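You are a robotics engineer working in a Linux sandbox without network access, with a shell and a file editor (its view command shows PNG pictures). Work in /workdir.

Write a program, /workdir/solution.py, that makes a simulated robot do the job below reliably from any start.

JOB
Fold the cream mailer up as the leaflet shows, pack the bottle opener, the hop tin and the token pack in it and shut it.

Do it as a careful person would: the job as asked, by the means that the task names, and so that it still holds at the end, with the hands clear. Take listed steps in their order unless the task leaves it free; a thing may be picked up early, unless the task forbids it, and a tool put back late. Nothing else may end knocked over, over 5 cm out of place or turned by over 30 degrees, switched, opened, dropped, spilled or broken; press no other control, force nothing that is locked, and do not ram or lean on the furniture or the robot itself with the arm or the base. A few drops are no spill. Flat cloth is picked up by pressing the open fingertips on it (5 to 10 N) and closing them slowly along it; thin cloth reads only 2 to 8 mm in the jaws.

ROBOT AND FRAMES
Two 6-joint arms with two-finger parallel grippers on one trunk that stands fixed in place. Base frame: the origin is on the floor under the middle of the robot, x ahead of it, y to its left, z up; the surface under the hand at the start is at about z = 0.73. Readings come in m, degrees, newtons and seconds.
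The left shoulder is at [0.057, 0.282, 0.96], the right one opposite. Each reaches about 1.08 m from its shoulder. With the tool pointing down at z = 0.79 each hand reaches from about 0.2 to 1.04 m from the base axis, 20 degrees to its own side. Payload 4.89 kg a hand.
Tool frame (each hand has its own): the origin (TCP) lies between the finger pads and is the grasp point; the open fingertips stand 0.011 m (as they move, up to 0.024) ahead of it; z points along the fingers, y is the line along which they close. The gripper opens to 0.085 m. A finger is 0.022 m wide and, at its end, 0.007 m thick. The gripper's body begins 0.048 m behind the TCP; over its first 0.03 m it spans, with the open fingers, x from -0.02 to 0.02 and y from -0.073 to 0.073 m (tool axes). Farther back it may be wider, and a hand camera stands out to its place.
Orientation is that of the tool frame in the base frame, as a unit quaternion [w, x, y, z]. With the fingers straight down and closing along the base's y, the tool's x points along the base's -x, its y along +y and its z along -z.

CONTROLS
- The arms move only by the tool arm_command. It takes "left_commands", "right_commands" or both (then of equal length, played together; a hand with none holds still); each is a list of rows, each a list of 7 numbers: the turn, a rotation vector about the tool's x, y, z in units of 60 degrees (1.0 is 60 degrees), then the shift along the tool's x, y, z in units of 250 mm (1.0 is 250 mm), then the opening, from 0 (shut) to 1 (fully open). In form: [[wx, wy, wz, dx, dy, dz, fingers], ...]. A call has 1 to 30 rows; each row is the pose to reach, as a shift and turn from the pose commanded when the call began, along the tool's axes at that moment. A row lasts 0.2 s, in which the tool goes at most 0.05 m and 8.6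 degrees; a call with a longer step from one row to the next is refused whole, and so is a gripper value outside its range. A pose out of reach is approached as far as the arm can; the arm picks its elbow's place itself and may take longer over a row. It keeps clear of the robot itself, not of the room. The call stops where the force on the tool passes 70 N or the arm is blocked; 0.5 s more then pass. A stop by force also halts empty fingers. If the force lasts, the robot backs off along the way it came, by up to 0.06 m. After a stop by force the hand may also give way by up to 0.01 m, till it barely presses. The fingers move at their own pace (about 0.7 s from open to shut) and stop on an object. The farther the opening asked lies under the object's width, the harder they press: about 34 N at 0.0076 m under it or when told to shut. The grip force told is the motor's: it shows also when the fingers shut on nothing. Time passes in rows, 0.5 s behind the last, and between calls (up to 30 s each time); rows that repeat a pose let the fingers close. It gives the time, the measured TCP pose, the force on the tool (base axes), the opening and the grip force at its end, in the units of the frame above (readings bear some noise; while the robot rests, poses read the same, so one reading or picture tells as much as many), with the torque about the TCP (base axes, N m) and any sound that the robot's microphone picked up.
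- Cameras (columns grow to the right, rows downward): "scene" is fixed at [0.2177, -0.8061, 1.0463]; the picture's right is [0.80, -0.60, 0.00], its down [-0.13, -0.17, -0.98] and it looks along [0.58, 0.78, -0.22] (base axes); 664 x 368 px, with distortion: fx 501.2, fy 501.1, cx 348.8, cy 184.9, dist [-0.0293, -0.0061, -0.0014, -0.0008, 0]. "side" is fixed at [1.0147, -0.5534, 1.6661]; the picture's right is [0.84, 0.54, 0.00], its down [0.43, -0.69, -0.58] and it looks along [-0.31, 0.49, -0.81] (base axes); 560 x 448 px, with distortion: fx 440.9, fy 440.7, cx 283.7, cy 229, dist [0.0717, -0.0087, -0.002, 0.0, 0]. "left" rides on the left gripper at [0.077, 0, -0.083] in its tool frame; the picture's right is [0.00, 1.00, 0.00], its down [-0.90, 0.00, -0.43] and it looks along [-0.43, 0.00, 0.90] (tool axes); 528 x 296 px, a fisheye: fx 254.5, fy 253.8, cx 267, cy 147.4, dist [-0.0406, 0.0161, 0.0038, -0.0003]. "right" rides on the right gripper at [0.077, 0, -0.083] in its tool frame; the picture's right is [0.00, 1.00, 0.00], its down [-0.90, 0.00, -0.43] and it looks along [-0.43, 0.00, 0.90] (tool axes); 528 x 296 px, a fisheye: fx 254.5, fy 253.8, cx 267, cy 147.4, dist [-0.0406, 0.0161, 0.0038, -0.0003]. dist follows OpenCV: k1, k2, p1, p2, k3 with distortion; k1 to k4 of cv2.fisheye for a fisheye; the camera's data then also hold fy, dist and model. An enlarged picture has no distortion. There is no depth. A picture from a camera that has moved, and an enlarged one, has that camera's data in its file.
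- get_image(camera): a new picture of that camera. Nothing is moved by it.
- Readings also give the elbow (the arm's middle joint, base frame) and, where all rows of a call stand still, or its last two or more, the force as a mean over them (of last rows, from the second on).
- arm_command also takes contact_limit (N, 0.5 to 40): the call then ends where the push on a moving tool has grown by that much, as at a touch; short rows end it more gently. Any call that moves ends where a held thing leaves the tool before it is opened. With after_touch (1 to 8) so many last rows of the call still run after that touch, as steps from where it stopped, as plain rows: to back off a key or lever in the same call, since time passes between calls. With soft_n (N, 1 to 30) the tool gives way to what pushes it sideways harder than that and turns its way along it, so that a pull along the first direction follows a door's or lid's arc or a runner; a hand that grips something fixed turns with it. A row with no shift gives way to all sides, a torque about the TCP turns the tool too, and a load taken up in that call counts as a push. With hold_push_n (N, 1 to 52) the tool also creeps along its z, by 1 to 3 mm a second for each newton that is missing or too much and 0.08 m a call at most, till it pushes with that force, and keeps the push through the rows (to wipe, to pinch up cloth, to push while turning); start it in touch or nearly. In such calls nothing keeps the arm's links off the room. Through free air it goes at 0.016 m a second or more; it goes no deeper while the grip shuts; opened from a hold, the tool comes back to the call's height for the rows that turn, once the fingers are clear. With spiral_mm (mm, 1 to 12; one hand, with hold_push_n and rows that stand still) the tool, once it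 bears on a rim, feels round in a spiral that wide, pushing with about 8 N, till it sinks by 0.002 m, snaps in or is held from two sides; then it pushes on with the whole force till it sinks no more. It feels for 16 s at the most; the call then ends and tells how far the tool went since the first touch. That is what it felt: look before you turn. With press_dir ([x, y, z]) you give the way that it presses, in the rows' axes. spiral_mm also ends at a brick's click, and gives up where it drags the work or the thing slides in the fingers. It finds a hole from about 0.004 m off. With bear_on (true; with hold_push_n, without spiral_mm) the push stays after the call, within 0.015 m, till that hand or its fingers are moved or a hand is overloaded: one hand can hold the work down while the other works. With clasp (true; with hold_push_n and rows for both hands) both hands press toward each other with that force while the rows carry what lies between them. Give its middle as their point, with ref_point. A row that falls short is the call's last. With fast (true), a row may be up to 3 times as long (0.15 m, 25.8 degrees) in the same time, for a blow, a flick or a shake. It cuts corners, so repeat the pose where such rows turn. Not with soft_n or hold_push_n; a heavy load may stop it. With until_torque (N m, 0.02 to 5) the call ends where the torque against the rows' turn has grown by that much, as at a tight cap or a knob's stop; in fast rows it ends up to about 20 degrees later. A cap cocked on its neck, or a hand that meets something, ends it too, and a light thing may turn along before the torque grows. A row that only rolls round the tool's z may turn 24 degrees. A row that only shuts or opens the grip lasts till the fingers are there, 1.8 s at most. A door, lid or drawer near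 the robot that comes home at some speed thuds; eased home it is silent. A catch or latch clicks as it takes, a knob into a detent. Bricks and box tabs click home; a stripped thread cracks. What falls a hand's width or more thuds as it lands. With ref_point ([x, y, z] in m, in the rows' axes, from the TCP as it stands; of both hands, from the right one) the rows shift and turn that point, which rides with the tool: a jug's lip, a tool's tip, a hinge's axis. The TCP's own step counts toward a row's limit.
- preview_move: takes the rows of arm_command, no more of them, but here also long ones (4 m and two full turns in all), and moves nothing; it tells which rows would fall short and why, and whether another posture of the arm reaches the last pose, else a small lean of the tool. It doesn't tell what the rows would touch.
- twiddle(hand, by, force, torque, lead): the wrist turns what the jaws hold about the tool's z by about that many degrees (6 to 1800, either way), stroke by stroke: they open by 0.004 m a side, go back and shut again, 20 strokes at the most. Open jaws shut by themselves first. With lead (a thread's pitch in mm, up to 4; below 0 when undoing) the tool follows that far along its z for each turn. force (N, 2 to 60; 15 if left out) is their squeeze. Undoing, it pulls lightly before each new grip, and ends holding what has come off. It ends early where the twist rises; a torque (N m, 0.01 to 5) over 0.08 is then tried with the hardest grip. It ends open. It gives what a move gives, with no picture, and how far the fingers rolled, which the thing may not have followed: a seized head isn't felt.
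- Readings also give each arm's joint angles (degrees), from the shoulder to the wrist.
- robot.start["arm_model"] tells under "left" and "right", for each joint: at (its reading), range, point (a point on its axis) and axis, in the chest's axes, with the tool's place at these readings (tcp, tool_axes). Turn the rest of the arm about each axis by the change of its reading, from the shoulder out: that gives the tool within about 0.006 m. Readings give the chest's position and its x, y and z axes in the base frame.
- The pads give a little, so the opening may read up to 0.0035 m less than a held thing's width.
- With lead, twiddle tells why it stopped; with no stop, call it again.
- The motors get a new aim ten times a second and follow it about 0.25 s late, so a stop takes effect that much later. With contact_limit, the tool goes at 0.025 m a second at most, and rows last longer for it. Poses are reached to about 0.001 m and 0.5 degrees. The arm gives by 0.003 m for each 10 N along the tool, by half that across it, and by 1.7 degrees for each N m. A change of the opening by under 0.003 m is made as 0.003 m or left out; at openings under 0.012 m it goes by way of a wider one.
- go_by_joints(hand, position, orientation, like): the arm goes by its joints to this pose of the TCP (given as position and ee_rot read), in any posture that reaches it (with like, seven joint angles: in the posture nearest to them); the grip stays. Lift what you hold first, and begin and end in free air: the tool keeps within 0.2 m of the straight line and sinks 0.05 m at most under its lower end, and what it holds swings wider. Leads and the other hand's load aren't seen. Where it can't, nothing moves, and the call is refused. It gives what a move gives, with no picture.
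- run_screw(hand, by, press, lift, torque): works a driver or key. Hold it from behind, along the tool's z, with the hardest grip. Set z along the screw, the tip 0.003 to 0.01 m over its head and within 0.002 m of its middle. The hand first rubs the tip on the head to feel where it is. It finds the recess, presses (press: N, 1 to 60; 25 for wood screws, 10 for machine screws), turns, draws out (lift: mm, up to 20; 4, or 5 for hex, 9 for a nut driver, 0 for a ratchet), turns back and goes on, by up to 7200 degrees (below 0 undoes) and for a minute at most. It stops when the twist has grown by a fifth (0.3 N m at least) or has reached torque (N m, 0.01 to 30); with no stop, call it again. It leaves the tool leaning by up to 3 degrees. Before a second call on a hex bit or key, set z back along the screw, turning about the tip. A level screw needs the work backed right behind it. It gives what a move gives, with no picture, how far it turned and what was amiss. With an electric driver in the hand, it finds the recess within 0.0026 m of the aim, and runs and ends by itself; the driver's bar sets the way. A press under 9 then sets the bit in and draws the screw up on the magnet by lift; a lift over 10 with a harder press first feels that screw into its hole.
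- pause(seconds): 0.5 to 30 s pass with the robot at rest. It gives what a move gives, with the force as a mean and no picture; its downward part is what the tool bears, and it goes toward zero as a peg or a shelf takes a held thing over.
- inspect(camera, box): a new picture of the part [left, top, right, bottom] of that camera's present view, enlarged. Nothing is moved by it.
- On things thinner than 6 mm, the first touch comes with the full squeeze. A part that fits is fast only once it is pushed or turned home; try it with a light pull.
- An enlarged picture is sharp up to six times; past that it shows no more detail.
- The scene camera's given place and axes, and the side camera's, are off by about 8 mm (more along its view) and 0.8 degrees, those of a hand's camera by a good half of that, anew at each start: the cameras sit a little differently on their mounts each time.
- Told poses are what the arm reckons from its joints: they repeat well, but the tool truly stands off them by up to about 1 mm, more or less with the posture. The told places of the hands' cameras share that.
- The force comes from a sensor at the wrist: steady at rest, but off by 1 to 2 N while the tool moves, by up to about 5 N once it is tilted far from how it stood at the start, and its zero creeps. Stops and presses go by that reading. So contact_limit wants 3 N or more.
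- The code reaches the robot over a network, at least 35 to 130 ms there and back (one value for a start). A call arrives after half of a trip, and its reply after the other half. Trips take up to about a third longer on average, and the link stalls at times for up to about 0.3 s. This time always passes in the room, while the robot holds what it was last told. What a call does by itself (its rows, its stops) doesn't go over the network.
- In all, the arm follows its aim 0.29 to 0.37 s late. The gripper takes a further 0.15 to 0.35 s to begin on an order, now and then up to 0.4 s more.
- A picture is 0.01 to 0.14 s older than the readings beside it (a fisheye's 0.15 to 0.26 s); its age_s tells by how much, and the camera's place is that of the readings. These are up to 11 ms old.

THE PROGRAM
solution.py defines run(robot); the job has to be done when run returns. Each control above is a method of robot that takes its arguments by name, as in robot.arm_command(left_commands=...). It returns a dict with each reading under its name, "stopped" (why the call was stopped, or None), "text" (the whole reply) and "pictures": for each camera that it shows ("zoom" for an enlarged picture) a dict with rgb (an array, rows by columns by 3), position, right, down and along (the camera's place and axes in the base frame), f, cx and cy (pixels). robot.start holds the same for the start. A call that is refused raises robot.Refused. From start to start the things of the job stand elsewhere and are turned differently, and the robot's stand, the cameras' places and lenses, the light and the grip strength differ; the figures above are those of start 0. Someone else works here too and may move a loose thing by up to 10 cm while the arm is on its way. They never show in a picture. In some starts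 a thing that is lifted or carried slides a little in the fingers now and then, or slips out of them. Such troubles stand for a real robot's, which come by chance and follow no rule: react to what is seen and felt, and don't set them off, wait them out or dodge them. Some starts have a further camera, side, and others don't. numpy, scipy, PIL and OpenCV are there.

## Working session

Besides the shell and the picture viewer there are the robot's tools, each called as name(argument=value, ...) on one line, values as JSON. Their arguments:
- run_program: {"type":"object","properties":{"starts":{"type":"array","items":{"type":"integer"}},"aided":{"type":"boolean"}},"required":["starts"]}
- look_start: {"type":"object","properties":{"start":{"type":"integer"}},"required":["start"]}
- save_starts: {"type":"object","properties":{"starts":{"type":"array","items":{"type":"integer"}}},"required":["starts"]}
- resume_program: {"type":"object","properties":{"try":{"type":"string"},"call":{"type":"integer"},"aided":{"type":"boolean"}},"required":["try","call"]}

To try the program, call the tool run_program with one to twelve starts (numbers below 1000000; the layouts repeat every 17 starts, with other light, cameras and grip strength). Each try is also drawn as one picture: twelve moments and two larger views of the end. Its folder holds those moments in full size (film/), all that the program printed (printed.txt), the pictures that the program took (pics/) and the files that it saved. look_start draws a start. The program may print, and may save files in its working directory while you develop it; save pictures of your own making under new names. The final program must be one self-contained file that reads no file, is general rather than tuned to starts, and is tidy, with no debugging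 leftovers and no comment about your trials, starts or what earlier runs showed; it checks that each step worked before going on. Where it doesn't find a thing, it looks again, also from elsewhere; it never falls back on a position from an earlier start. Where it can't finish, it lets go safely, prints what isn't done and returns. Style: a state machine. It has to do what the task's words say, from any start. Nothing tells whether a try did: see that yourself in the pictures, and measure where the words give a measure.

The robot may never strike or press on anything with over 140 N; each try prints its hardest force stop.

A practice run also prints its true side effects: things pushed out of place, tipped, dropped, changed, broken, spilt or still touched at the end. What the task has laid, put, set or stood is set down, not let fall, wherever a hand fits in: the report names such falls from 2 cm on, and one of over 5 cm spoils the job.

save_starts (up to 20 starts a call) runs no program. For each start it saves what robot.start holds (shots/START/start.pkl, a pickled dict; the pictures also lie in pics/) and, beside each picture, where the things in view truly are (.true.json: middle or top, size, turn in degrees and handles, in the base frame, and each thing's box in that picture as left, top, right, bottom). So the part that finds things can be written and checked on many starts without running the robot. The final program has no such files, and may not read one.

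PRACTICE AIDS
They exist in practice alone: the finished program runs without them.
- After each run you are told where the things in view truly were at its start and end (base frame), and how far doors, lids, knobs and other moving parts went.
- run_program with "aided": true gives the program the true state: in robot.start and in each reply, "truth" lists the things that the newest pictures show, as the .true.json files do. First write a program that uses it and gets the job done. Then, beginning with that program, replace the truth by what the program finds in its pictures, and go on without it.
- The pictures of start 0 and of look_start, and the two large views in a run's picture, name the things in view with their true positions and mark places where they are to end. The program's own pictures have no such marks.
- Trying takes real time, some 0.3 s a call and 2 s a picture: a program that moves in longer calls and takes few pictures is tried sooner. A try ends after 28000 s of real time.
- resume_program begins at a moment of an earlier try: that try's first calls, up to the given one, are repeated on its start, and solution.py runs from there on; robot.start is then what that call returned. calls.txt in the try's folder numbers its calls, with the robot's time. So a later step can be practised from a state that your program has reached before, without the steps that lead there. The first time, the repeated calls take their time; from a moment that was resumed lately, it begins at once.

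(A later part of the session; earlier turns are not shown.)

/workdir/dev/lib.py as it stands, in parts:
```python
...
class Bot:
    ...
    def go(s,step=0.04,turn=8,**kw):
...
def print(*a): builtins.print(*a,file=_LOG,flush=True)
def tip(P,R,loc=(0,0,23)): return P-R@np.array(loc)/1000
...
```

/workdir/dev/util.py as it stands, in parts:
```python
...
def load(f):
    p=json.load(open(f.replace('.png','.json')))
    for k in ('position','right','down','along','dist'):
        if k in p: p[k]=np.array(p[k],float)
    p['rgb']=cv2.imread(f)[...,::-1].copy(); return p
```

```bash
cd /workdir && cat dev/e10.py && cat shots/1/pics/000_side.true.json | head -c 6000
```

```text
def run(robot):
    b=Bot(robot); c,M,W=frame(b)
    D=M@rz(90)@DOWN
    b.go(left=[(tip(W(0,80,40),D),D,1)])
    b.zoom('scene',W(0,-80,20),0.12)
    def a(tag):
        b.rep(tag+' fw=%s c=%s %s'%(b.T['front wall']['now'],b.T['cream mailer']['centre'],b.T['cream mailer']['yaw']),'right')
    for i in range(4):
        c,M,W=frame(b); need=c[0]-0.575
        if need<0.006: break
        P=tip(W(0,110,0),D,(0,0,9.5)); d=np.array([-min(0.15,need*1.8),0,0])
        b.go(left=[(P+Z*0.02,),(P+Z*0.006,)]); b.go(left=[(P+Z*0.0012,),(P+Z*0.0012+d,),(P+Z*0.02+d,)],step=0.015); a('drag')
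    c,M,W=frame(b); D=M@rz(90)@DOWN
    RL=lean(rz(90)@D,M@[1,0,0],25)
    RR=lean(D,M@[0,1,0],45); U=45
    E=lambda v,z: tip(W(U,v,z),RR,(-11,0,23))
    def arc(th,r=50):
        t=np.radians(th); return E(-61.6-r*np.cos(t)-1.5*np.sin(t),1.5+r*np.sin(t)-1.5*np.cos(t))
    b.go(left=[(tip(W(-40,35,30),RL),RL,0),(tip(W(-40,35,12),RL),)],right=[(E(-150,100),RR,0),(E(-150,-14),)])
    r=b.go(left=[(None,)]*5,hold_push_n=15,bear_on=True,press_dir=list(RL.T@-Z)); a('hold')
    b.go(right=[(E(-118,-14),)],contact_limit=8); a('under')
    cur=-10
    for th in (10,25,45,70,90,110,130,150):
        b.go(right=[(arc(t),) for t in np.arange(th,cur,-10)[::-1]],step=0.015); a('to%d'%th)
        cur=max(th-70,-10)
        b.go(right=[(arc(t),) for t in np.arange(cur,th-5,15)[::-1]],step=0.03); a('rel')
    b.take(robot.pause(seconds=5)); a('rel2')
    print(b.ang())
{"time_s": 0.0, "things": [{"name": "cream mailer", "centre": [0.666, 0.11, 0.731], "size": [0.206, 0.123, 0.003], "yaw": -88.0, "tilt": 0, "foot_top_z": [0.73, 0.733], "box": [307, 209, 367, 254]}, {"name": "bottle opener", "centre": [0.716, 0.437, 0.739], "size": [0.12, 0.038, 0.018], "yaw": 91.0, "tilt": 0, "foot_top_z": [0.73, 0.748], "box": [263, 273, 290, 304]}, {"name": "cream mailer inside", "top": [0.67, 0.11, 0.733], "size": [0.162, 0.096], "yaw": -88.0}, {"name": "hop tin", "centre": [0.805, 0.394, 0.739], "size": [0.054, 0.054, 0.019], "yaw": -58.0, "tilt": 0, "foot_top_z": [0.73, 0.749], "box": [245, 261, 265, 279]}, {"name": "token pack", "centre": [0.705, -0.196, 0.739], "size": [0.075, 0.046, 0.018], "yaw": -145.0, "tilt": 0, "foot_top_z": [0.73, 0.748], "box": [346, 174, 370, 187]}, {"name": "cream mailer left inner wall", "centre": [0.66, 0.314, 0.731], "handles": [[0.659, 0.337, 0.731]], "moves": "turns",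 "axis": [1.0, 0.03, 0.0], "pivot": [0.661, 0.283, 0.731], "now": 0.0, "shut_open": [90.0, 0.0], "box": [292, 258, 337, 281]}, {"name": "cream mailer left wall top", "centre": [0.661, 0.279, 0.731], "moves": "turns", "axis": [1.0, 0.03, 0.0], "pivot": [0.661, 0.276, 0.731], "now": 0.0, "shut_open": [90.0, 0.0], "box": [299, 257, 338, 268]}, {"name": "cream mailer right front ear", "centre": [0.578, -0.02, 0.731], "handles": [[0.582, -0.042, 0.731]], "moves": "turns", "axis": [-1.0, -0.03, 0.0], "pivot": [0.575, 0.007, 0.731], "now": -0.0, "shut_open": [90.0, 0.0], "box": [368, 209, 387, 222]}, {"name": "cream mailer left outer wall", "centre": [0.662, 0.245, 0.731], "moves": "turns", "axis": [1.0, 0.03, 0.0], "pivot": [0.663, 0.213, 0.731], "now": 0.0, "shut_open": [90.0, 0.0], "box": [298, 244, 346, 268]}, {"name": "cream mailer right wall top", "centre": [0.671, -0.06, 0.731], "moves": "turns", "axis": [-1.0, -0.03, 0.0], "pivot": [0.671, -0.057, 0.731], "now": 0.0, "shut_open": [90.0, 0.0], "box": [337, 199, 372, 207]}, {"name": "cream mailer left front ear", "centre": [0.57, 0.234, 0.731], "handles": [[0.574, 0.256, 0.731]], "moves": "turns", "axis": [1.0, 0.03, 0.0], "pivot": [0.569, 0.207, 0.731], "now": -0.0, "shut_open": [90.0, 0.0], "box": [341, 254, 367, 270]}, {"name": "cream mailer right inner wall", "centre": [0.672, -0.095, 0.731], "handles": [[0.672, -0.118, 0.731]], "moves": "turns", "axis": [-1.0, -0.03, 0.0], "pivot": [0.671, -0.063, 0.731], "now": 0.0, "shut_open": [90.0, 0.0], "box": [337, 190, 376, 206]}, {"name": "cream mailer left back ear", "centre": [0.754, 0.24, 0.731], "handles": [[0.749, 0.261, 0.731]], "moves": "turns", "axis": [1.0, 0.03, 0.0], "pivot": [0.757, 0.212, 0.731], "now": 0.0, "shut_open": [90.0, 0.0], "box": [285, 240, 306, 255]},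 {"name": "cream mailer right outer wall", "centre": [0.67, -0.025, 0.731], "moves": "turns", "axis": [-1.0, -0.03, 0.0], "pivot": [0.669, 0.006, 0.731], "now": 0.0, "shut_open": [90.0, 0.0], "box": [329, 200, 372, 218]}, {"name": "cream mailer front wall", "centre": [0.573, 0.107, 0.731], "moves": "turns", "axis": [-0.03, 1.0, 0.0], "pivot": [0.604, 0.108, 0.731], "now": 0.0, "shut_open": [90.0, 0.0], "box": [346, 218, 385, 260]}, {"name": "cream mailer left lid wing", "centre": [0.848, 0.23, 0.731], "handles": [[0.86, 0.253, 0.731]], "moves": "turns", "axis": [1.0, 0.03, 0.0], "pivot": [0.846, 0.207, 0.731], "now": 0.0, "shut_open": [90.0, 0.0], "box": [253, 229, 288, 244]}]}
```

```bash
cd /workdir && cat shots/1/pics/*.true.json | python3 -c "
import sys,json,re
s=sys.stdin.read()
dec=json.JSONDecoder();i=0;seen={}
while i<len(s):
    while i<len(s) and s[i].isspace(): i+=1
    if i>=len(s): break
    o,j=dec.raw_decode(s,i); i=j
    for t in o['things']: seen[t['name']]=t
for k,t in seen.items(): t.pop('box',None); print(t)
"; ls pics | head -50; cat top.py geo.py mont.py mk.sh dev/util.py
```

```text
{'name': 'cream mailer', 'centre': [0.666, 0.11, 0.731], 'size': [0.206, 0.123, 0.003], 'yaw': -88.0, 'tilt': 0, 'foot_top_z': [0.73, 0.733]}
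{'name': 'bottle opener', 'centre': [0.716, 0.437, 0.739], 'size': [0.12, 0.038, 0.018], 'yaw': 91.0, 'tilt': 0, 'foot_top_z': [0.73, 0.748]}
{'name': 'cream mailer inside', 'top': [0.67, 0.11, 0.733], 'size': [0.162, 0.096], 'yaw': -88.0}
{'name': 'hop tin', 'centre': [0.805, 0.394, 0.739], 'size': [0.054, 0.054, 0.019], 'yaw': -58.0, 'tilt': 0, 'foot_top_z': [0.73, 0.749]}
{'name': 'token pack', 'centre': [0.705, -0.196, 0.739], 'size': [0.075, 0.046, 0.018], 'yaw': -145.0, 'tilt': 0, 'foot_top_z': [0.73, 0.748]}
{'name': 'cream mailer left inner wall', 'centre': [0.66, 0.314, 0.731], 'handles': [[0.659, 0.337, 0.731]], 'moves': 'turns', 'axis': [1.0, 0.03, 0.0], 'pivot': [0.661, 0.283, 0.731], 'now': 0.0, 'shut_open': [90.0, 0.0]}
{'name': 'cream mailer left wall top', 'centre': [0.661, 0.279, 0.731], 'moves': 'turns', 'axis': [1.0, 0.03, 0.0], 'pivot': [0.661, 0.276, 0.731], 'now': 0.0, 'shut_open': [90.0, 0.0]}
{'name': 'cream mailer right front ear', 'centre': [0.578, -0.02, 0.731], 'handles': [[0.582, -0.042, 0.731]], 'moves': 'turns', 'axis': [-1.0, -0.03, 0.0], 'pivot': [0.575, 0.007, 0.731], 'now': -0.0, 'shut_open': [90.0, 0.0]}
{'name': 'cream mailer left outer wall', 'centre': [0.662, 0.245, 0.731], 'moves': 'turns', 'axis': [1.0, 0.03, 0.0], 'pivot': [0.663, 0.213, 0.731], 'now': 0.0, 'shut_open': [90.0, 0.0]}
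{'name': 'cream mailer right wall top', 'centre': [0.671, -0.06, 0.731], 'moves': 'turns', 'axis': [-1.0, -0.03, 0.0], 'pivot': [0.671, -0.057, 0.731], 'now': 0.0, 'shut_open': [90.0, 0.0]}
{'name': 'cream mailer left front ear', 'centre': [0.57, 0.234, 0.731], 'handles': [[0.574, 0.256, 0.731]], 'moves': 'turns', 'axis': [1.0, 0.03, 0.0], 'pivot': [0.569, 0.207, 0.731], 'now': -0.0, 'shut_open': [90.0, 0.0]}
{'name': 'cream mailer right inner wall', 'centre': [0.672, -0.095, 0.731], 'handles': [[0.672, -0.118, 0.731]], 'moves': 'turns', 'axis': [-1.0, -0.03, 0.0], 'pivot': [0.671, -0.063, 0.731], 'now': 0.0, 'shut_open': [90.0, 0.0]}
{'name': 'cream mailer left back ear', 'centre': [0.754, 0.24, 0.731], 'handles': [[0.749, 0.261, 0.731]], 'moves': 'turns', 'axis': [1.0, 0.03, 0.0], 'pivot': [0.757, 0.212, 0.731], 'now': 0.0, 'shut_open': [90.0, 0.0]}
{'name': 'cream mailer right outer wall', 'centre': [0.67, -0.025, 0.731], 'moves': 'turns', 'axis': [-1.0, -0.03, 0.0], 'pivot': [0.669, 0.006, 0.731], 'now': 0.0, 'shut_open': [90.0, 0.0]}
{'name': 'cream mailer front wall', 'centre': [0.573, 0.107, 0.731], 'moves': 'turns', 'axis': [-0.03, 1.0, 0.0], 'pivot': [0.604, 0.108, 0.731], 'now': 0.0, 'shut_open': [90.0, 0.0]}
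{'name': 'cream mailer left lid wing', 'centre': [0.848, 0.23, 0.731], 'handles': [[0.86, 0.253, 0.731]], 'moves': 'turns', 'axis': [1.0, 0.03, 0.0], 'pivot': [0.846, 0.207, 0.731], 'now': 0.0, 'shut_open': [90.0, 0.0]}
import pickle,numpy as np,cv2,sys
def proj(p,P):
    d=P-p['position']; x=d@p['right'];y=d@p['down'];z=d@p['along']
    if p.get('model')=='fisheye':
        r=np.hypot(x,y)+1e-12;t=np.arctan2(r,z);k=p['dist'];td=t*(1+k[0]*t**2+k[1]*t**4+k[2]*t**6+k[3]*t**8)
        return np.stack([p['f']*td*x/r+p['cx'],p['fy']*td*y/r+p['cy']],-1)
    x=x/z;y=y/z
    if 'dist' in p:
        k=p['dist'];r2=x*x+y*y;s=1+k[0]*r2+k[1]*r2**2+k[4]*r2**3
        x,y=x*s+2*k[2]*x*y+k[3]*(r2+2*x*x),y*s+k[2]*(r2+2*y*y)+2*k[3]*x*y
    u=np.stack([p['f']*x+p['cx'],p.get('fy',p['f'])*y+p['cy']],-1); u[z<0.05]=-1
    return u
if __name__=='__main__':
  out=[]
  for s in range(17):
    d=pickle.load(open(f'shots/{s}/start.pkl','rb'))
    X,Y=np.meshgrid(np.arange(1.4,0.2,-0.004),np.arange(0.8,-0.8,-0.004),indexing='ij')
    P=np.stack([X,Y,X*0+0.73],-1)
    p=d['pictures']['side'];u=proj(p,P).astype(np.float32)
    im=cv2.remap(p['rgb'],u[...,0],u[...,1],cv2.INTER_LINEAR)
    for x in np.arange(0.4,1.3,0.2): cv2.line(im,(0,int((1.4-x)/0.004)),(400,int((1.4-x)/0.004)),(0,255,255),1)
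    cv2.line(im,(200,0),(200,300),(0,255,255),1)
    cv2.putText(im,str(s),(5,20),0,0.7,(255,255,0),2)
    out.append(im[:300,:400])
  while len(out)%4: out.append(out[0]*0)
  cv2.imwrite('m.png',np.vstack([np.hstack(out[i:i+4]) for i in range(0,len(out),4)])[...,::-1])
import json,glob,pickle,numpy as np,collections
A=collections.defaultdict(lambda: collections.defaultdict(list))
for s in range(17):
    T={}
    for f in glob.glob(f'shots/{s}/pics/*.true.json'):
        for t in json.load(open(f))['things']: T[t['name']]=t
    c=np.array(T['cream mailer']['centre']); 
    # yaw refine
    y=np.radians(T['cream mailer']['yaw'])
    far=[n for n in ['cream mailer tuck flap','cream mailer lid'] if n in T]
    if far:
        d=np.array(T[far[0]]['centre'])-c; y=np.arctan2(d[1],d[0])-np.pi/2
    R=np.array([[np.cos(y),np.sin(y),0],[-np.sin(y),np.cos(y),0],[0,0,1]])
    for n,t in T.items():
        if n.startswith('cream'):
            for k in ['centre','pivot','top']:
                if k in t: A[n][k].append(R@(np.array(t[k])-c))
            if 'handles' in t: A[n]['h'].append(R@(np.array(t['handles'][0])-c))
            if 'axis' in t: A[n]['axis'].append(R@np.array(t['axis'])/1000)
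for n in sorted(A):
    print(n, {k:(np.round(np.mean(v,0)*1000,1).tolist(),len(v)) for k,v in A[n].items()})
import sys,glob
from PIL import Image, ImageDraw
def mont(files,out,cols=2,scale=1.0):
    ims=[Image.open(f).convert('RGB') for f in files]
    ims=[m.resize((int(m.width*scale),int(m.height*scale)),Image.LANCZOS) for m in ims]
    w=max(m.width for m in ims);h=max(m.height for m in ims)
    rows=(len(ims)+cols-1)//cols
    W=Image.new('RGB',(w*cols,h*rows))
    d=ImageDraw.Draw(W)
    for i,(m,f) in enumerate(zip(ims,files)):
        W.paste(m,((i%cols)*w,(i//cols)*h)); d.text(((i%cols)*w+3,(i//cols)*h+2),f.split('/')[-1],fill=(255,255,0))
    W.save(out)
if __name__=='__main__':
    mont(sys.argv[4:],sys.argv[1],int(sys.argv[2]),float(sys.argv[3]))
#!/bin/bash
cat dev/lib.py "$@" > solution.py
import json,numpy as np,cv2
exec(open('/workdir/dev/lib.py').read())
def load(f):
    p=json.load(open(f.replace('.png','.json')))
    for k in ('position','right','down','along','dist'):
        if k in p: p[k]=np.array(p[k],float)
    p['rgb']=cv2.imread(f)[...,::-1].copy(); return p
```

View /workdir/start0/pics/000_side.png

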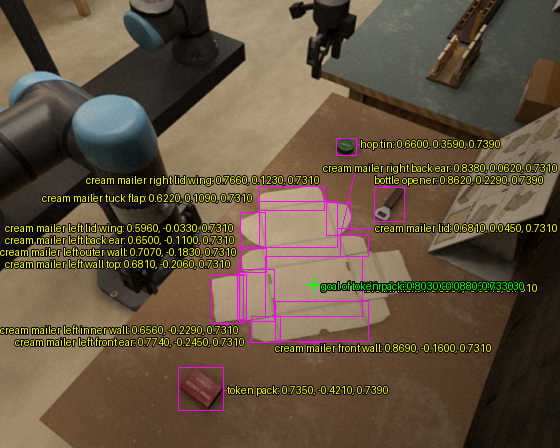

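View /workdir/start0/pics/000_scene.png

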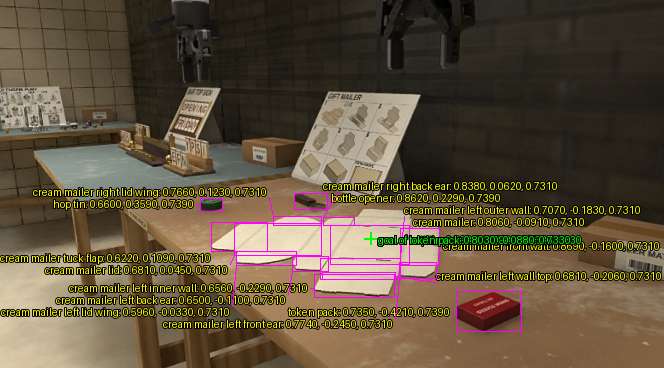

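```bash
cd /workdir && python3 -c "
import pickle,numpy as np,json
for s in (1,5):
    d=pickle.load(open(f'shots/{s}/start.pkl','rb'))
    print([k for k in d])
    for h in ('left','right'):
        m=d['arm_model'][h]
        print(h, json.dumps(m,default=lambda a:np.asarray(a).tolist()))
    print(d['chest position'],d['chest axes'], d['left_joint angles'])
"; cat runs/014_start1/log.txt | tail -20; ls runs/014_start1 runs/014_start1/film; cat summ.py
```

```text
['stopped', 'text', 'clock', 'left_position', 'left_ee_rot', 'left_contact_force', 'left_moment', 'left_opening', 'left_grasp_force', 'left_joint angles', 'left_elbow', 'right_position', 'right_ee_rot', 'right_contact_force', 'right_moment', 'right_opening', 'right_grasp_force', 'right_joint angles', 'right_elbow', 'chest position', 'chest axes', 'pictures', 'arm_model']
left {"at": [-10.48, 13.83, 0.0, 89.58, 103.16, 89.94, -10.24], "range": [[-170.0, 170.0], [-95.0, 112.0], [0.0, 0.0], [2.0, 164.0], [-66.0, 273.0], [-170.0, 170.0], [-175.0, 175.0]], "point": [[0.06, 0.42, 0.0], [0.0851, 0.2843, 0.0], [0.0851, 0.2843, 0.0], [0.1612, 0.4316, 0.4127], [0.5361, 0.501, 0.3217], [0.5592, 0.3761, 0.3217], [0.6571, 0.3941, 0.2213]], "axis": [[0.0, 0.0, -1.0], [-0.1819, 0.9833, 0.0], [0.0, 0.0, 0.0], [-0.1819, 0.9833, 0.0], [0.1819, -0.9833, 0.0], [0.9833, 0.1819, -0.0045], [0.0042, 0.0019, 1.0]], "slides": [false, false, false, false, false, false, false], "tcp": [0.6565, 0.3938, 0.0792], "tool_axes": [[-1.0, -0.0041, 0.0042], [-0.0041, 1.0, -0.0019], [-0.0042, -0.0019, -1.0]]}
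right {"at": [22.43, 14.22, 0.0, 84.64, 98.93, 89.97, 22.45], "range": [[-170.0, 170.0], [-95.0, 112.0], [0.0, 0.0], [2.0, 164.0], [-66.0, 273.0], [-170.0, 170.0], [-175.0, 175.0]], "point": [[0.06, -0.42, 0.0], [0.0074, -0.2924, 0.0], [0.0074, -0.2924, 0.0], [0.1538, -0.3737, 0.412], [0.5118, -0.226, 0.3516], [0.4634, -0.1086, 0.3516], [0.5559, -0.0703, 0.2517]], "axis": [[0.0, 0.0, 1.0], [-0.3815, 0.9244, 0.0], [0.0, 0.0, 0.0], [-0.3815, 0.9244, 0.0], [0.3815, -0.9244, 0.0], [-0.9244, -0.3815, -0.0012], [0.0009, 0.0009, -1.0]], "slides": [false, false, false, false, false, false, false], "tcp": [0.5561, -0.0702, 0.1097], "tool_axes": [[-1.0, 0.0005, -0.0009], [0.0005, 1.0, 0.0009], [0.0009, 0.0009, -1.0]]}
[0.0, -0.0, 0.9598] [[1.0, -0.0004, 0.0], [0.0004, 1.0, 0.0], [0.0, 0.0, 1.0]] [-10.5, 13.8, 0.0, 89.6, 103.2, 89.9, -10.2]
['stopped', 'text', 'clock', 'left_position', 'left_ee_rot', 'left_contact_force', 'left_moment', 'left_opening', 'left_grasp_force', 'left_joint angles', 'left_elbow', 'right_position', 'right_ee_rot', 'right_contact_force', 'right_moment', 'right_opening', 'right_grasp_force', 'right_joint angles', 'right_elbow', 'chest position', 'chest axes', 'pictures', 'arm_model']
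left {"at": [-3.04, -4.03, 0.0, 110.67, 106.64, 90.0, -3.09], "range": [[-170.0, 170.0], [-95.0, 112.0], [0.0, 0.0], [2.0, 164.0], [-66.0, 273.0], [-170.0, 170.0], [-175.0, 175.0]], "point": [[0.06, 0.42, 0.0], [0.0673, 0.2822, 0.0], [0.0673, 0.2822, 0.0], [0.0306, 0.4114, 0.4239], [0.4056, 0.4314, 0.3117], [0.4123, 0.3045, 0.3117], [0.5122, 0.3099, 0.2117]], "axis": [[0.0, 0.0, -1.0], [-0.0531, 0.9986, 0.0], [0.0, 0.0, 0.0], [-0.0531, 0.9986, 0.0], [0.0531, -0.9986, 0.0], [0.9986, 0.0531, -0.0001], [0.0001, 0.0, 1.0]], "slides": [false, false, false, false, false, false, false], "tcp": [0.5122, 0.3099, 0.0696], "tool_axes": [[-1.0, 0.0007, 0.0001], [0.0007, 1.0, 0.0], [-0.0001, 0.0, -1.0]]}
right {"at": [8.5, 11.44, 0.0, 92.87, 104.33, 90.01, 8.47], "range": [[-170.0, 170.0], [-95.0, 112.0], [0.0, 0.0], [2.0, 164.0], [-66.0, 273.0], [-170.0, 170.0], [-175.0, 175.0]], "point": [[0.06, -0.42, 0.0], [0.0396, -0.2835, 0.0], [0.0396, -0.2835, 0.0], [0.1424, -0.4006, 0.4165], [0.518, -0.3445, 0.3196], [0.4993, -0.2189, 0.3196], [0.5982, -0.2041, 0.2196]], "axis": [[0.0, 0.0, 1.0], [-0.1478, 0.989, 0.0], [0.0, 0.0, 0.0], [-0.1478, 0.989, 0.0], [0.1478, -0.989, 0.0], [-0.989, -0.1478, -0.0003], [0.0003, -0.0001, -1.0]], "slides": [false, false, false, false, false, false, false], "tcp": [0.5982, -0.2041, 0.0776], "tool_axes": [[-1.0, -0.0005, -0.0003], [-0.0005, 1.0, -0.0001], [0.0003, -0.0001, -1.0]]}
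[-0.0001, 0.0, 0.9601] [[1.0, -0.0004, 0.0], [0.0004, 1.0, 0.0], [0.0, 0.0, 1.0]] [-3.0, -4.0, 0.0, 110.7, 106.6, 90.0, -3.1]
2 to134 fw=134.0 c=[0.592, 0.102, 0.731] -79.0 r p[549.4  48.2 777.9] F[-2.9 -1.1  0.7] o0.0
3 rel fw=70.3 c=[0.592, 0.102, 0.731] -79.0 r p[490.5  36.1 782.2] F[ 1.4 -1.1 -0.5] o0.0
4 to134 fw=133.9 c=[0.592, 0.102, 0.731] -79.0 r p[549.3  48.2 778.6] F[-2.9 -2.   1.1] o0.0
4 dwell fw=134.0 c=[0.592, 0.102, 0.731] -79.0 r p[549.5  48.1 778.6] F[-2.8 -2.2  0.6] o0.0
5 rel fw=79.4 c=[0.592, 0.102, 0.731] -79.0 r p[490.3  36.8 782. ] F[ 1.1 -1.  -0.1] o0.0
6 to150 fw=143.7 c=[0.593, 0.102, 0.731] -78.0 r p[560.1  50.6 777.8] F[-7.9 -2.6 11. ] o0.0
7 rel fw=81.7 c=[0.593, 0.102, 0.731] -78.0 r p[496.6  37.5 785.7] F[ 0.1 -1.  -0.9] o0.0
8 to165 fw=153.4 c=[0.595, 0.102, 0.731] -78.0 r p[570.1  52.7 774.7] F[-9.9 -4.  17.7] o0.0
9 rel fw=86.0 c=[0.595, 0.102, 0.731] -78.0 r p[502.3  39.1 788. ] F[ 0.8 -1.  -0.6] o0.0
10 to175 fw=161.5 c=[0.595, 0.102, 0.731] -78.0 r p[575.3  53.4 770.3] F[-13.6  -4.3  23.7] o0.0
11 rel fw=90.1 c=[0.595, 0.102, 0.731] -77.0 r p[506.2  39.7 789.3] F[ 1.3 -0.6 -0.7] o0.0
12 to180 fw=161.9 c=[0.596, 0.102, 0.731] -77.0 r p[576.4  54.1 770.4] F[-14.2  -6.3  34. ] o0.0
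STOP stopped in row 3 (left hand): the force on the tool passed its limit at 70 N (the readings are from after the stop); the commanded pose is now the measured one
runs/014_start1:
calls.txt
film
film.png
log.txt
printed.txt
solution.py

runs/014_start1/film:
00_0s.png
01_7s.png
02_20s.png
03_26s.png
04_32s.png
05_38s.png
06_54s.png
07_60s.png
08_73s.png
09_79s.png
10_90s.png
11_94s.png
import json,glob,pickle,numpy as np
from PIL import Image
for s in range(17):
    T={}
    for f in glob.glob(f'shots/{s}/pics/*.true.json'):
        for t in json.load(open(f))['things']: T[t['name']]=t
    d=pickle.load(open(f'shots/{s}/start.pkl','rb'))
    print(s,list(d['pictures']), d['left_position'],d['right_position'],d['chest position'])
    for n,t in T.items():
        if 'moves' not in t: print('   ',n,t.get('centre',t.get('top')),t['size'],t['yaw'])
ims=[Image.open(f'shots/{s}/pics/000_scene.png') for s in range(17)]
W=Image.new('RGB',(664*3,368*6))
for i,m in enumerate(ims): W.paste(m,((i%3)*664,(i//3)*368))
W.save('m_scene.png')
```

```bash
cd /workdir && cat > dev/sim.py <<'EOF'
"""offline geometry (mm). Box frame: X toward lid, Y left, Z up from table."""
import numpy as np, cv2, pickle
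from scipy.spatial.transform import Rotation as Rot
from scipy.spatial import cKDTree
np.set_printoptions(precision=1,suppress=True,linewidth=200)
DOWN=np.diag([-1.,1,-1]); EX,EY,EZ=np.eye(3)
def unit(a): a=np.array(a,float); return a/np.linalg.norm(a)
def rv(axis,deg): return Rot.from_rotvec(unit(axis)*np.radians(deg)).as_matrix()
def rz(d): return rv(EZ,d)
def ori(az,tilt,roll=0):
    """tool points toward azimuth az, tilted from straight down; roll 0: camera on top/front side(+x tool = up-back?)"""
    return rz(az)@rv(EY,-tilt)@DOWN@rv(EZ,roll)
# ---------- mailer
def mir(P): return [(x,-y) for x,y in P]
EAR=[(123,100),(121,132),(107.5,157),(69,157),(65,153),(65,100)]
PAN={}
def add(n,par,piv,ax,poly): PAN[n]=dict(par=par,piv=np.array([*piv,1.5]),ax=np.array(ax,float),poly=np.array(poly,float))
add('base',None,(0,0),EX,[(-61.6,-103.2),(61.6,-103.2),(61.6,103.2),(-61.6,103.2)])
add('F','base',(-61.6,0),EY,[(-124.5,-100),(-61.6,-100),(-61.6,100),(-124.5,100)])
add('B','base',(61.6,0),-EY,[(124.5,-100),(61.6,-100),(61.6,100),(124.5,100)])
add('lid','B',(124.5,0),-EY,[(124.5,-93),(244,-93),(244,93),(124.5,93)])
add('flap','lid',(244,0),-EY,[(244,-88),(278,-88),(294,-82),(300.5,-66),(300.5,66),(294,82),(278,88),(244,88)])
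for s,k in((1,'L'),(-1,'R')):
    m=(lambda P:P) if s>0 else mir
    add('eF'+k,'F',(0,100*s),EX*s,m([(-x,y) for x,y in EAR])); add('eB'+k,'B',(0,100*s),EX*s,m(EAR))
    add('o'+k,'base',(0,103.2*s),EX*s,m([(-63.5,103.2),(63.5,103.2),(63.5,166.3),(-63.5,166.3)]))
    add('t'+k,'o'+k,(0,166.3*s),EX*s,m([(-60,166.3),(60,166.3),(60,173.2),(-60,173.2)]))
    add('i'+k,'t'+k,(0,173.2*s),EX*s,m([(-59.5,173.2),(59.5,173.2),(56,234),(44,237),(-44,237),(-56,234)]))
    add('w'+k,'lid',(0,92*s),EX*s,m([(127,92),(140,119),(163,138),(177.5,146),(218,146),(237,92)]))
def frames(A):
    F={}
    for n,p in PAN.items():
        if p['par'] is None: F[n]=(np.eye(3),np.zeros(3)); continue
        R0,t0=F[p['par']]; R=rv(p['ax'],A.get(n,0)+1e-9)
        F[n]=(R0@R,t0+R0@(p['piv']-R@p['piv']))
    return F
def at(A,n,x,y,z=1.5): R,t=frames(A)[n]; return R@np.array([x,y,z],float)+t
def polydist(P,poly):
    a=poly; b=np.roll(poly,-1,0); d=b-a
    t=np.clip(((P[:,None]-a)*d).sum(-1)/(d*d).sum(-1),0,1)
    D=np.linalg.norm(P[:,None]-a-t[...,None]*d,axis=-1).min(1)
    cr=d[:,0]*(P[:,None,1]-a[:,1])-d[:,1]*(P[:,None,0]-a[:,0])
    ins=(cr>=0).all(1)|(cr<=0).all(1)
    return np.where(ins,-D,D)
def pandist(P,A):
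    out={}
    for n,(R,t) in frames(A).items():
        L=(P-t)@R; dz=np.abs(L[:,2]-1.5)-1.5; k=dz<40
        if not k.any(): out[n]=(99,0); continue
        dp=polydist(L[k,:2],PAN[n]['poly']); z=dz[k]
        d=np.where((dp<0)&(z<0),np.maximum(dp,z),np.hypot(np.maximum(dp,0),np.maximum(z,0)))
        i=d.argmin(); out[n]=(d[i],np.nonzero(k)[0][i])
    return out
# ---------- gripper
def prism(poly,x0,x1,ds):
    poly=np.array(poly,float); pts=[]
    edge=np.vstack([np.linspace(a,b,max(2,int(np.linalg.norm(b-a)/ds)+1)) for a,b in zip(poly,np.roll(poly,-1,0))])
    for x in np.linspace(x0,x1,max(2,int((x1-x0)/ds)+1)): pts.append(np.c_[np.full(len(edge),x),edge])
    lo,hi=poly.min(0),poly.max(0); G=np.stack(np.meshgrid(np.arange(lo[0],hi[0],ds),np.arange(lo[1],hi[1],ds)),-1).reshape(-1,2)
    G=G[polydist(G,poly)<0]
    for x in(x0,x1): pts.append(np.c_[np.full(len(G),x),G])
    return np.vstack(pts)
def link(a,b,r):
    a,b=np.array(a),np.array(b); t=np.linspace(0,2*np.pi,9)[:-1]; c=np.c_[np.cos(t),np.sin(t)]*r
    return cv2.convexHull(np.vstack([a+c,b+c]).astype(np.float32))[:,0]
def tipz(w): return 9.5-44+np.sqrt(57.5**2-(w/2-5.7)**2)
_G={}
def gripper(w):
    w=round(w)
    if w in _G: return _G[w]
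    h=w/2; tz=tipz(w); j=np.array([h+7.5,tz-44.6]); k=j+[18,-6.5]
    a=np.arctan2(37,44)-np.arctan2(h-5.7,tz+34.5); cp=np.array([30.6+31.5*np.cos(a)+4.1*np.sin(a),-85.1+31.5*np.sin(a)-4.1*np.cos(a)])
    parts={'pad':prism([(h,tz),(h+7.5,tz),(h+7.5,tz-37.5),(h,tz-37.5)],-11,11,2),
      'fol':prism([(h+7,tz-7),(h+13,tz-9),(h+15,tz-30),(k[0]+4,k[1]+3),(k[0]+3,k[1]-4),(h+2,tz-48)],-9,9,3),
      'spr':prism(link((13.2,-79.1),j,6),-19.5,19.5,4),'cpl':prism(link(k,cp,6),-13.5,13.5,4),'drv':prism(link(cp,(30.6,-85.1),8),-8,8,5)}
    parts={n:np.vstack([P,P*[1,-1,1]]) for n,P in parts.items()}
    t=np.linspace(0,2*np.pi,40); parts['body']=np.vstack([np.c_[38*np.cos(t),40*np.sin(t),0*t+z] for z in np.arange(-185,-84,6)]+[prism([(-40,-85),(-22,-66),(22,-66),(40,-85)],-30,30,5)])
    parts['cam']=np.vstack([prism([(-20,-78),(20,-78),(20,-118),(-20,-118)],58,98,6),prism([(-15,-105),(15,-105),(15,-125),(-15,-125)],35,70,6),prism([(-15,-85),(15,-85),(15,-120),(-15,-120)],-55,-37,6)])
    _G[w]=(np.vstack(list(parts.values())),np.concatenate([[n]*len(P) for n,P in parts.items()])); return _G[w]
# ---------- arms (robot frame, mm)
AM=pickle.load(open('/workdir/shots/5/start.pkl','rb'))['arm_model']; J=[0,1,3,4,5,6]
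def fk(h,q):
    m=AM[h]; R=np.eye(3); t=np.zeros(3); P=[]; A=[]
    for j,a in zip(J,q):
        p=np.array(m['point'][j])*1000+[0,0,960]; ax=unit(m['axis'][j]); P.append(R@p+t); A.append(R@ax)
        Rj=rv(ax,a-m['at'][j]+1e-9); t=t+R@(p-Rj@p); R=R@Rj
    return R@(np.array(m['tcp'])*1000+[0,0,960])+t,R@np.array(m['tool_axes']).T,np.array(P),np.array(A)
def ik1(h,p,R,q):
    q=np.array(q,float)
    for _ in range(40):
        p0,R0,P,A=fk(h,q); e=np.r_[(p-p0)/300,Rot.from_matrix(R@R0.T).as_rotvec()]
        if np.abs(e).max()<2e-3: return q,True
        Jm=np.r_[np.cross(A,p0-P).T/300,A.T]; d=Jm.T@np.linalg.solve(Jm@Jm.T+1e-4*np.eye(6),e); q+=np.degrees(d)*min(1,0.4/np.abs(d).max())
    return q,False
def ik(h,p,R,q=None):
    if q is None: q=[AM[h]['at'][j] for j in J]
    p0,R0,_,_=fk(h,q); z0,z1=R0[:,2],R[:,2]; S=Rot.from_rotvec(unit(np.cross(z0,z1)+1e-9)*np.arccos(np.clip(z0@z1,-1,1))); tw=Rot.from_matrix((S.as_matrix()@R0).T@R).as_rotvec()
    for s in np.linspace(0,1,7)[1:]: q,ok=ik1(h,p0+(p-p0)*s,Rot.from_rotvec(S.as_rotvec()*s).as_matrix()@R0@Rot.from_rotvec(tw*s).as_matrix(),q)
    q[5]=(q[5]+180)%360-180
    return q,ok
def armpts(h,q):
    p,R,P,A=fk(h,q); w2=p-R[:,2]*242; el=P[2]; s=1 if h=='left' else -1; lat=A[1]*s
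    segs=[(P[1],el-lat*131,55),(el-lat*131,el+lat*10,58),(el,P[3],42),(P[3]+lat*40,P[4],40),(P[4]-A[4]*np.sign(A[4]@(w2-P[4]))*25,w2,40),(w2-R[:,2]*25,w2+R[:,2]*60,40)]
    return np.vstack([np.c_[np.linspace(a,b,int(np.linalg.norm(b-a)/15)+2),np.full(int(np.linalg.norm(b-a)/15)+2,r)] for a,b,r in segs])
def tcp(P,R,w=0,loc=(0,0,0)): return np.array(P,float)-R@(np.array(loc,float)+[0,0,tipz(w)])
def check(A,org=(640,0,730),near=12,quiet=False,**H):
    """H: left=(p,R,w) in box frame"""
    org=np.array(org,float); G={}; S={}; out=[]
    for h,(p,R,w) in H.items():
        P,lab=gripper(w); G[h]=P@R.T+p; q,ok=ik(h,p+org,R); S[h]=armpts(h,q); S[h][:,:3]-=org
        txt=[]
        for nm,k in(('pad',lab=='pad'),('',lab!='pad')):
            D=pandist(G[h][k],A); txt+=['%s/%s %.1f'%(lab[k][i],n,d) for n,(d,i) in D.items() if d<near]
        i=G[h][:,2].argmin(); za=(S[h][:,2]-S[h][:,3]).min()
        out.append('%s q%s%s low %s %.0f arm %.0f | %s'%(h[0],np.round(q).astype(int),'' if ok else ' NOIK',lab[i],G[h][i,2],za,', '.join(txt)))
    if len(H)==2:
        d,i=cKDTree(G['left']).query(G['right']); k=d.argmin(); a,b=S['left'],S['right']
        aa=(np.linalg.norm(a[:,None,:3]-b[None,:,:3],axis=-1)-a[:,None,3]-b[None,:,3]).min()
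        ag=min((cKDTree(G[g]).query(S[s][:,:3])[0]-S[s][:,3]).min() for g,s in(('left','right'),('right','left')))
        out.append('HH %.0f (%s-%s) AA %.0f AG %.0f'%(d[k],gripper(H['left'][2])[1][i[k]],gripper(H['right'][2])[1][k],aa,ag))
    if not quiet: print('  '+'\n  '.join(out))
    return G,S
def draw(A,G,S,views=((0,89.9),(0,0),(90,0),(35,30)),sc=0.8,size=400,c=(0,0,100)):
    ims=[]
    for az,el in views:
        f=rz(az)@rv(EY,el)@EX; r=unit(np.cross(f,EZ)); d=np.cross(f,r); im=np.full((size,size,3),255,np.uint8)
        pr=lambda P:(np.c_[(P-c)@r,(P-c)@d]*sc+size/2).astype(int)
        for h in S:
            for u,s in zip(pr(S[h][:,:3]),S[h][:,3]): cv2.circle(im,tuple(map(int,u)),int(s*sc),(235,225,225) if h=='left' else (225,225,235),-1)
        for h in G:
            u=pr(G[h]); k=((u>=0)&(u<size)).all(1); im[u[k,1],u[k,0]]=(200,80,0) if h=='left' else (0,60,200)
        for n,(R,t) in frames(A).items():
            P=np.c_[PAN[n]['poly'],np.full(len(PAN[n]['poly']),1.5)]@R.T+t; cv2.polylines(im,[pr(P)],True,(0,120,0),1,cv2.LINE_AA)
        cv2.rectangle(im,(0,0),(size-1,size-1),(0,0,0)); ims.append(im)
    return np.hstack(ims)
EOF
cat > t.py <<'EOF'
exec(open('dev/sim.py').read())
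A=dict(F=132,B=80)
RL=ori(0,0); RR=ori(0,40)
G,S=check(A,left=(tcp((0,0,3),RL),RL,0),right=(tcp(at(A,'F',-110,0,0),RR),RR,0))
print(RR)
cv2.imwrite('m.png',draw(A,G,S))
EOF
time python3 t.py
```

```text
  l q[ 25  46  85 131  90  25] low pad 3 arm 168 | pad/base 0.0, pad/F 10.0, fol/base 7.0, spr/F -0.5
  r q[ 34  44 110 189 111  28] low pad 31 arm 130 | pad/F -1.5, fol/F 5.7
  HH 1 (cam-body) AA 19 AG 24
[[-0.8  0.   0.6]
 [ 0.   1.   0. ]
 [-0.6  0.  -0.8]]
real	0m0.701s
user	0m0.574s
sys	0m0.129s
```

View /workdir/m.png

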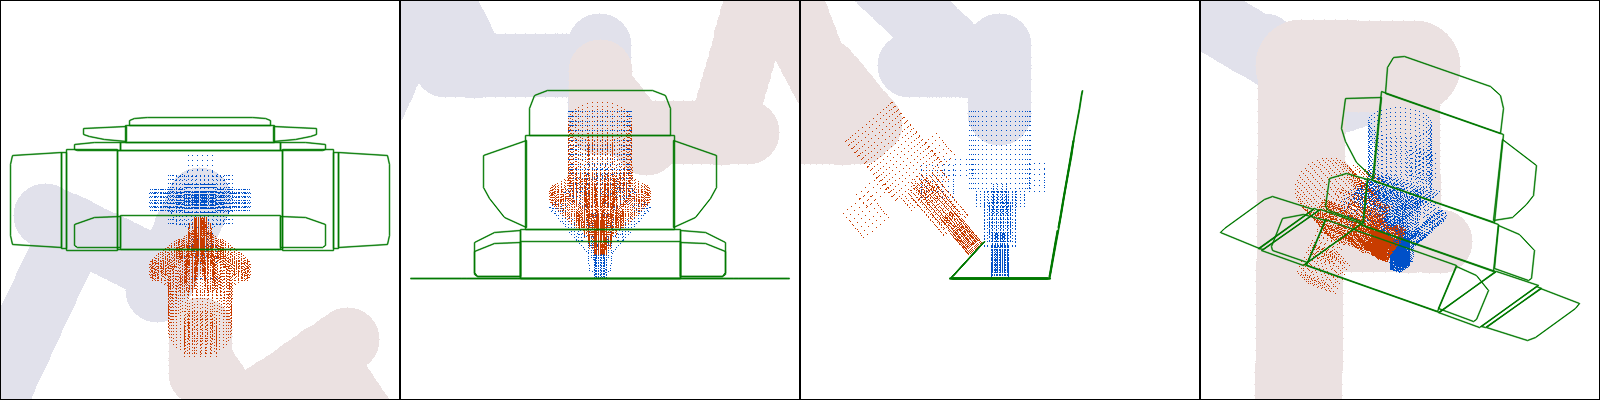

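```bash
cd /workdir && cat > dev/e12.py <<'EOF'
def ori(az,tilt,roll=0): return rz(az)@rv([0,1,0],-tilt)@DOWN@rv(Z,roll)
def rows(b,h,wps):
    p0,R0,g=b.cmd[h]
    return [[*map(float,np.degrees(Rot.from_matrix(R0.T@R).as_rotvec())/60),*map(float,R0.T@(p-p0)/0.25),0.] for p,R in wps]
def run(robot):
    b=Bot(robot)
    b.go(left=[([0.55,0.55,1.05],DOWN,0)],right=[([0.6,-0.1,0.95],DOWN,0)],step=0.049)
    t0=time.time(); first=True
    for y in (-0.15,0,0.12):
      for (tx,ty) in ((0,0),(15,0),(25,0),(40,0),(50,0),(15,30),(25,30),(40,30),(0,50),(15,50),(-20,40),(0,65)):
        R=rv([1,0,0],ty)@rv([0,1,0],-tx)@DOWN
        xs=np.arange(0.66,0.17,-0.02)
        r=robot.preview_move(right_commands=rows(b,'right',[(tip(np.array([x,y,0.725]),R),R) for x in xs]))
        if first: print({k:v for k,v in r.items() if k!='truth'}); first=False
        print(y,tx,ty,r['text'][:260].replace('\n',' | '))
    print(time.time()-t0)
EOF
./mk.sh dev/e12.py
```

```text
(no output)
```

run_program(starts=[1], aided=true)

```text
start 1: the program ran to its end; ended at 4 s after 37 calls; force stops 0; side effects: none; picture: runs/015_start1/film.png
truly, at the start (base frame, m): cream mailer middle [0.666, 0.11, 0.731], turned -88.0 degrees; bottle opener middle [0.716, 0.437, 0.739], turned 91.0 degrees; cream mailer inside top [0.67, 0.11, 0.733], turned -88.0 degrees; hop tin middle [0.805, 0.394, 0.739], turned -58.0 degrees; token pack middle [0.705, -0.196, 0.739], turned -145.0 degrees; cream mailer left inner wall middle [0.66, 0.314, 0.731], turned to 0.0 degrees (shut 90.0, open 0.0); cream mailer left wall top middle [0.661, 0.279, 0.731], turned to 0.0 degrees (shut 90.0, open 0.0); cream mailer right front ear middle [0.578, -0.02, 0.731], turned to -0.0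 degrees (shut 90.0, open 0.0); cream mailer left outer wall middle [0.662, 0.245, 0.731], turned to 0.0 degrees (shut 90.0, open 0.0); cream mailer right wall top middle [0.671, -0.06, 0.731], turned to 0.0 degrees (shut 90.0, open 0.0); cream mailer left front ear middle [0.57, 0.234, 0.731], turned to -0.0 degrees (shut 90.0, open 0.0); cream mailer right inner wall middle [0.672, -0.095, 0.731], turned to 0.0 degrees (shut 90.0, open 0.0); cream mailer left back ear middle [0.754, 0.24, 0.731], turned to 0.0 degrees (shut 90.0, open 0.0); cream mailer right outer wall middle [0.67, -0.025, 0.731], turned to 0.0 degrees (shut 90.0, open 0.0); cream mailer front wall middle [0.573, 0.107, 0.731], turned to 0.0 degrees (shut 90.0, open 0.0); cream mailer left lid wing middle [0.848, 0.23, 0.731], turned to 0.0 degrees (shut 90.0, open 0.0)
truly, at the end (base frame, m): cream mailer middle [0.666, 0.11, 0.731], turned -88.0 degrees; bottle opener middle [0.716, 0.437, 0.739], turned 91.0 degrees; cream mailer inside top [0.67, 0.11, 0.733], turned -88.0 degrees; hop tin middle [0.805, 0.394, 0.739], turned -58.0 degrees; token pack middle [0.705, -0.196, 0.739], turned -145.0 degrees; cream mailer right inner wall middle [0.672, -0.095, 0.731], turned to 0.0 degrees (shut 90.0, open 0.0); cream mailer right wall top middle [0.671, -0.06, 0.731], turned to 0.0 degrees (shut 90.0, open 0.0); cream mailer right front ear middle [0.578, -0.02, 0.731], turned to -0.0 degrees (shut 90.0, open 0.0); cream mailer right outer wall middle [0.67, -0.025, 0.731], turned to 0.0 degrees (shut 90.0, open 0.0); cream mailer right back ear middle [0.761, -0.015, 0.731], turned to 0.0 degrees (shut 90.0, open 0.0); cream mailer front wall middle [0.573, 0.107, 0.731], turned to 0.0 degrees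 (shut 90.0, open 0.0); cream mailer back wall middle [0.759, 0.112, 0.731], turned to -0.0 degrees (shut 90.0, open 0.0); cream mailer right lid wing middle [0.855, 0.0, 0.731], turned to 0.0 degrees (shut 90.0, open 0.0); cream mailer lid middle [0.85, 0.115, 0.731], turned to -0.0 degrees (shut 90.0, open 0.0); cream mailer left front ear middle [0.57, 0.234, 0.731], turned to -0.0 degrees (shut 90.0, open 0.0); cream mailer left outer wall middle [0.662, 0.245, 0.731], turned to 0.0 degrees (shut 90.0, open 0.0)
truly, parts that move: cream mailer left inner wall turns from 90 (shut) to 0 (open) degrees: 0 at the start, 0 to 0 on the way, 0 at the end; cream mailer left wall top turns from 90 (shut) to 0 (open) degrees: 0 at the start, 0 to 0 on the way, 0 at the end; cream mailer right front ear turns from 90 (shut) to 0 (open) degrees: -0 at the start, -0 to -0 on the way, -0 at the end; cream mailer left outer wall turns from 90 (shut) to 0 (open) degrees: 0 at the start, 0 to 0 on the way, 0 at the end; cream mailer right wall top turns from 90 (shut) to 0 (open) degrees: 0 at the start, 0 to 0 on the way, 0 at the end; cream mailer left front ear turns from 90 (shut) to 0 (open) degrees: -0 at the start, -0 to -0 on the way, -0 at the end; cream mailer right inner wall turns from 90 (shut) to 0 (open) degrees: 0 at the start, 0 to 0 on the way, 0 at the end; cream mailer left back ear turns from 90 (shut) to 0 (open) degrees: 0 at the start, 0 to 0 on the way, 0 at the end
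```

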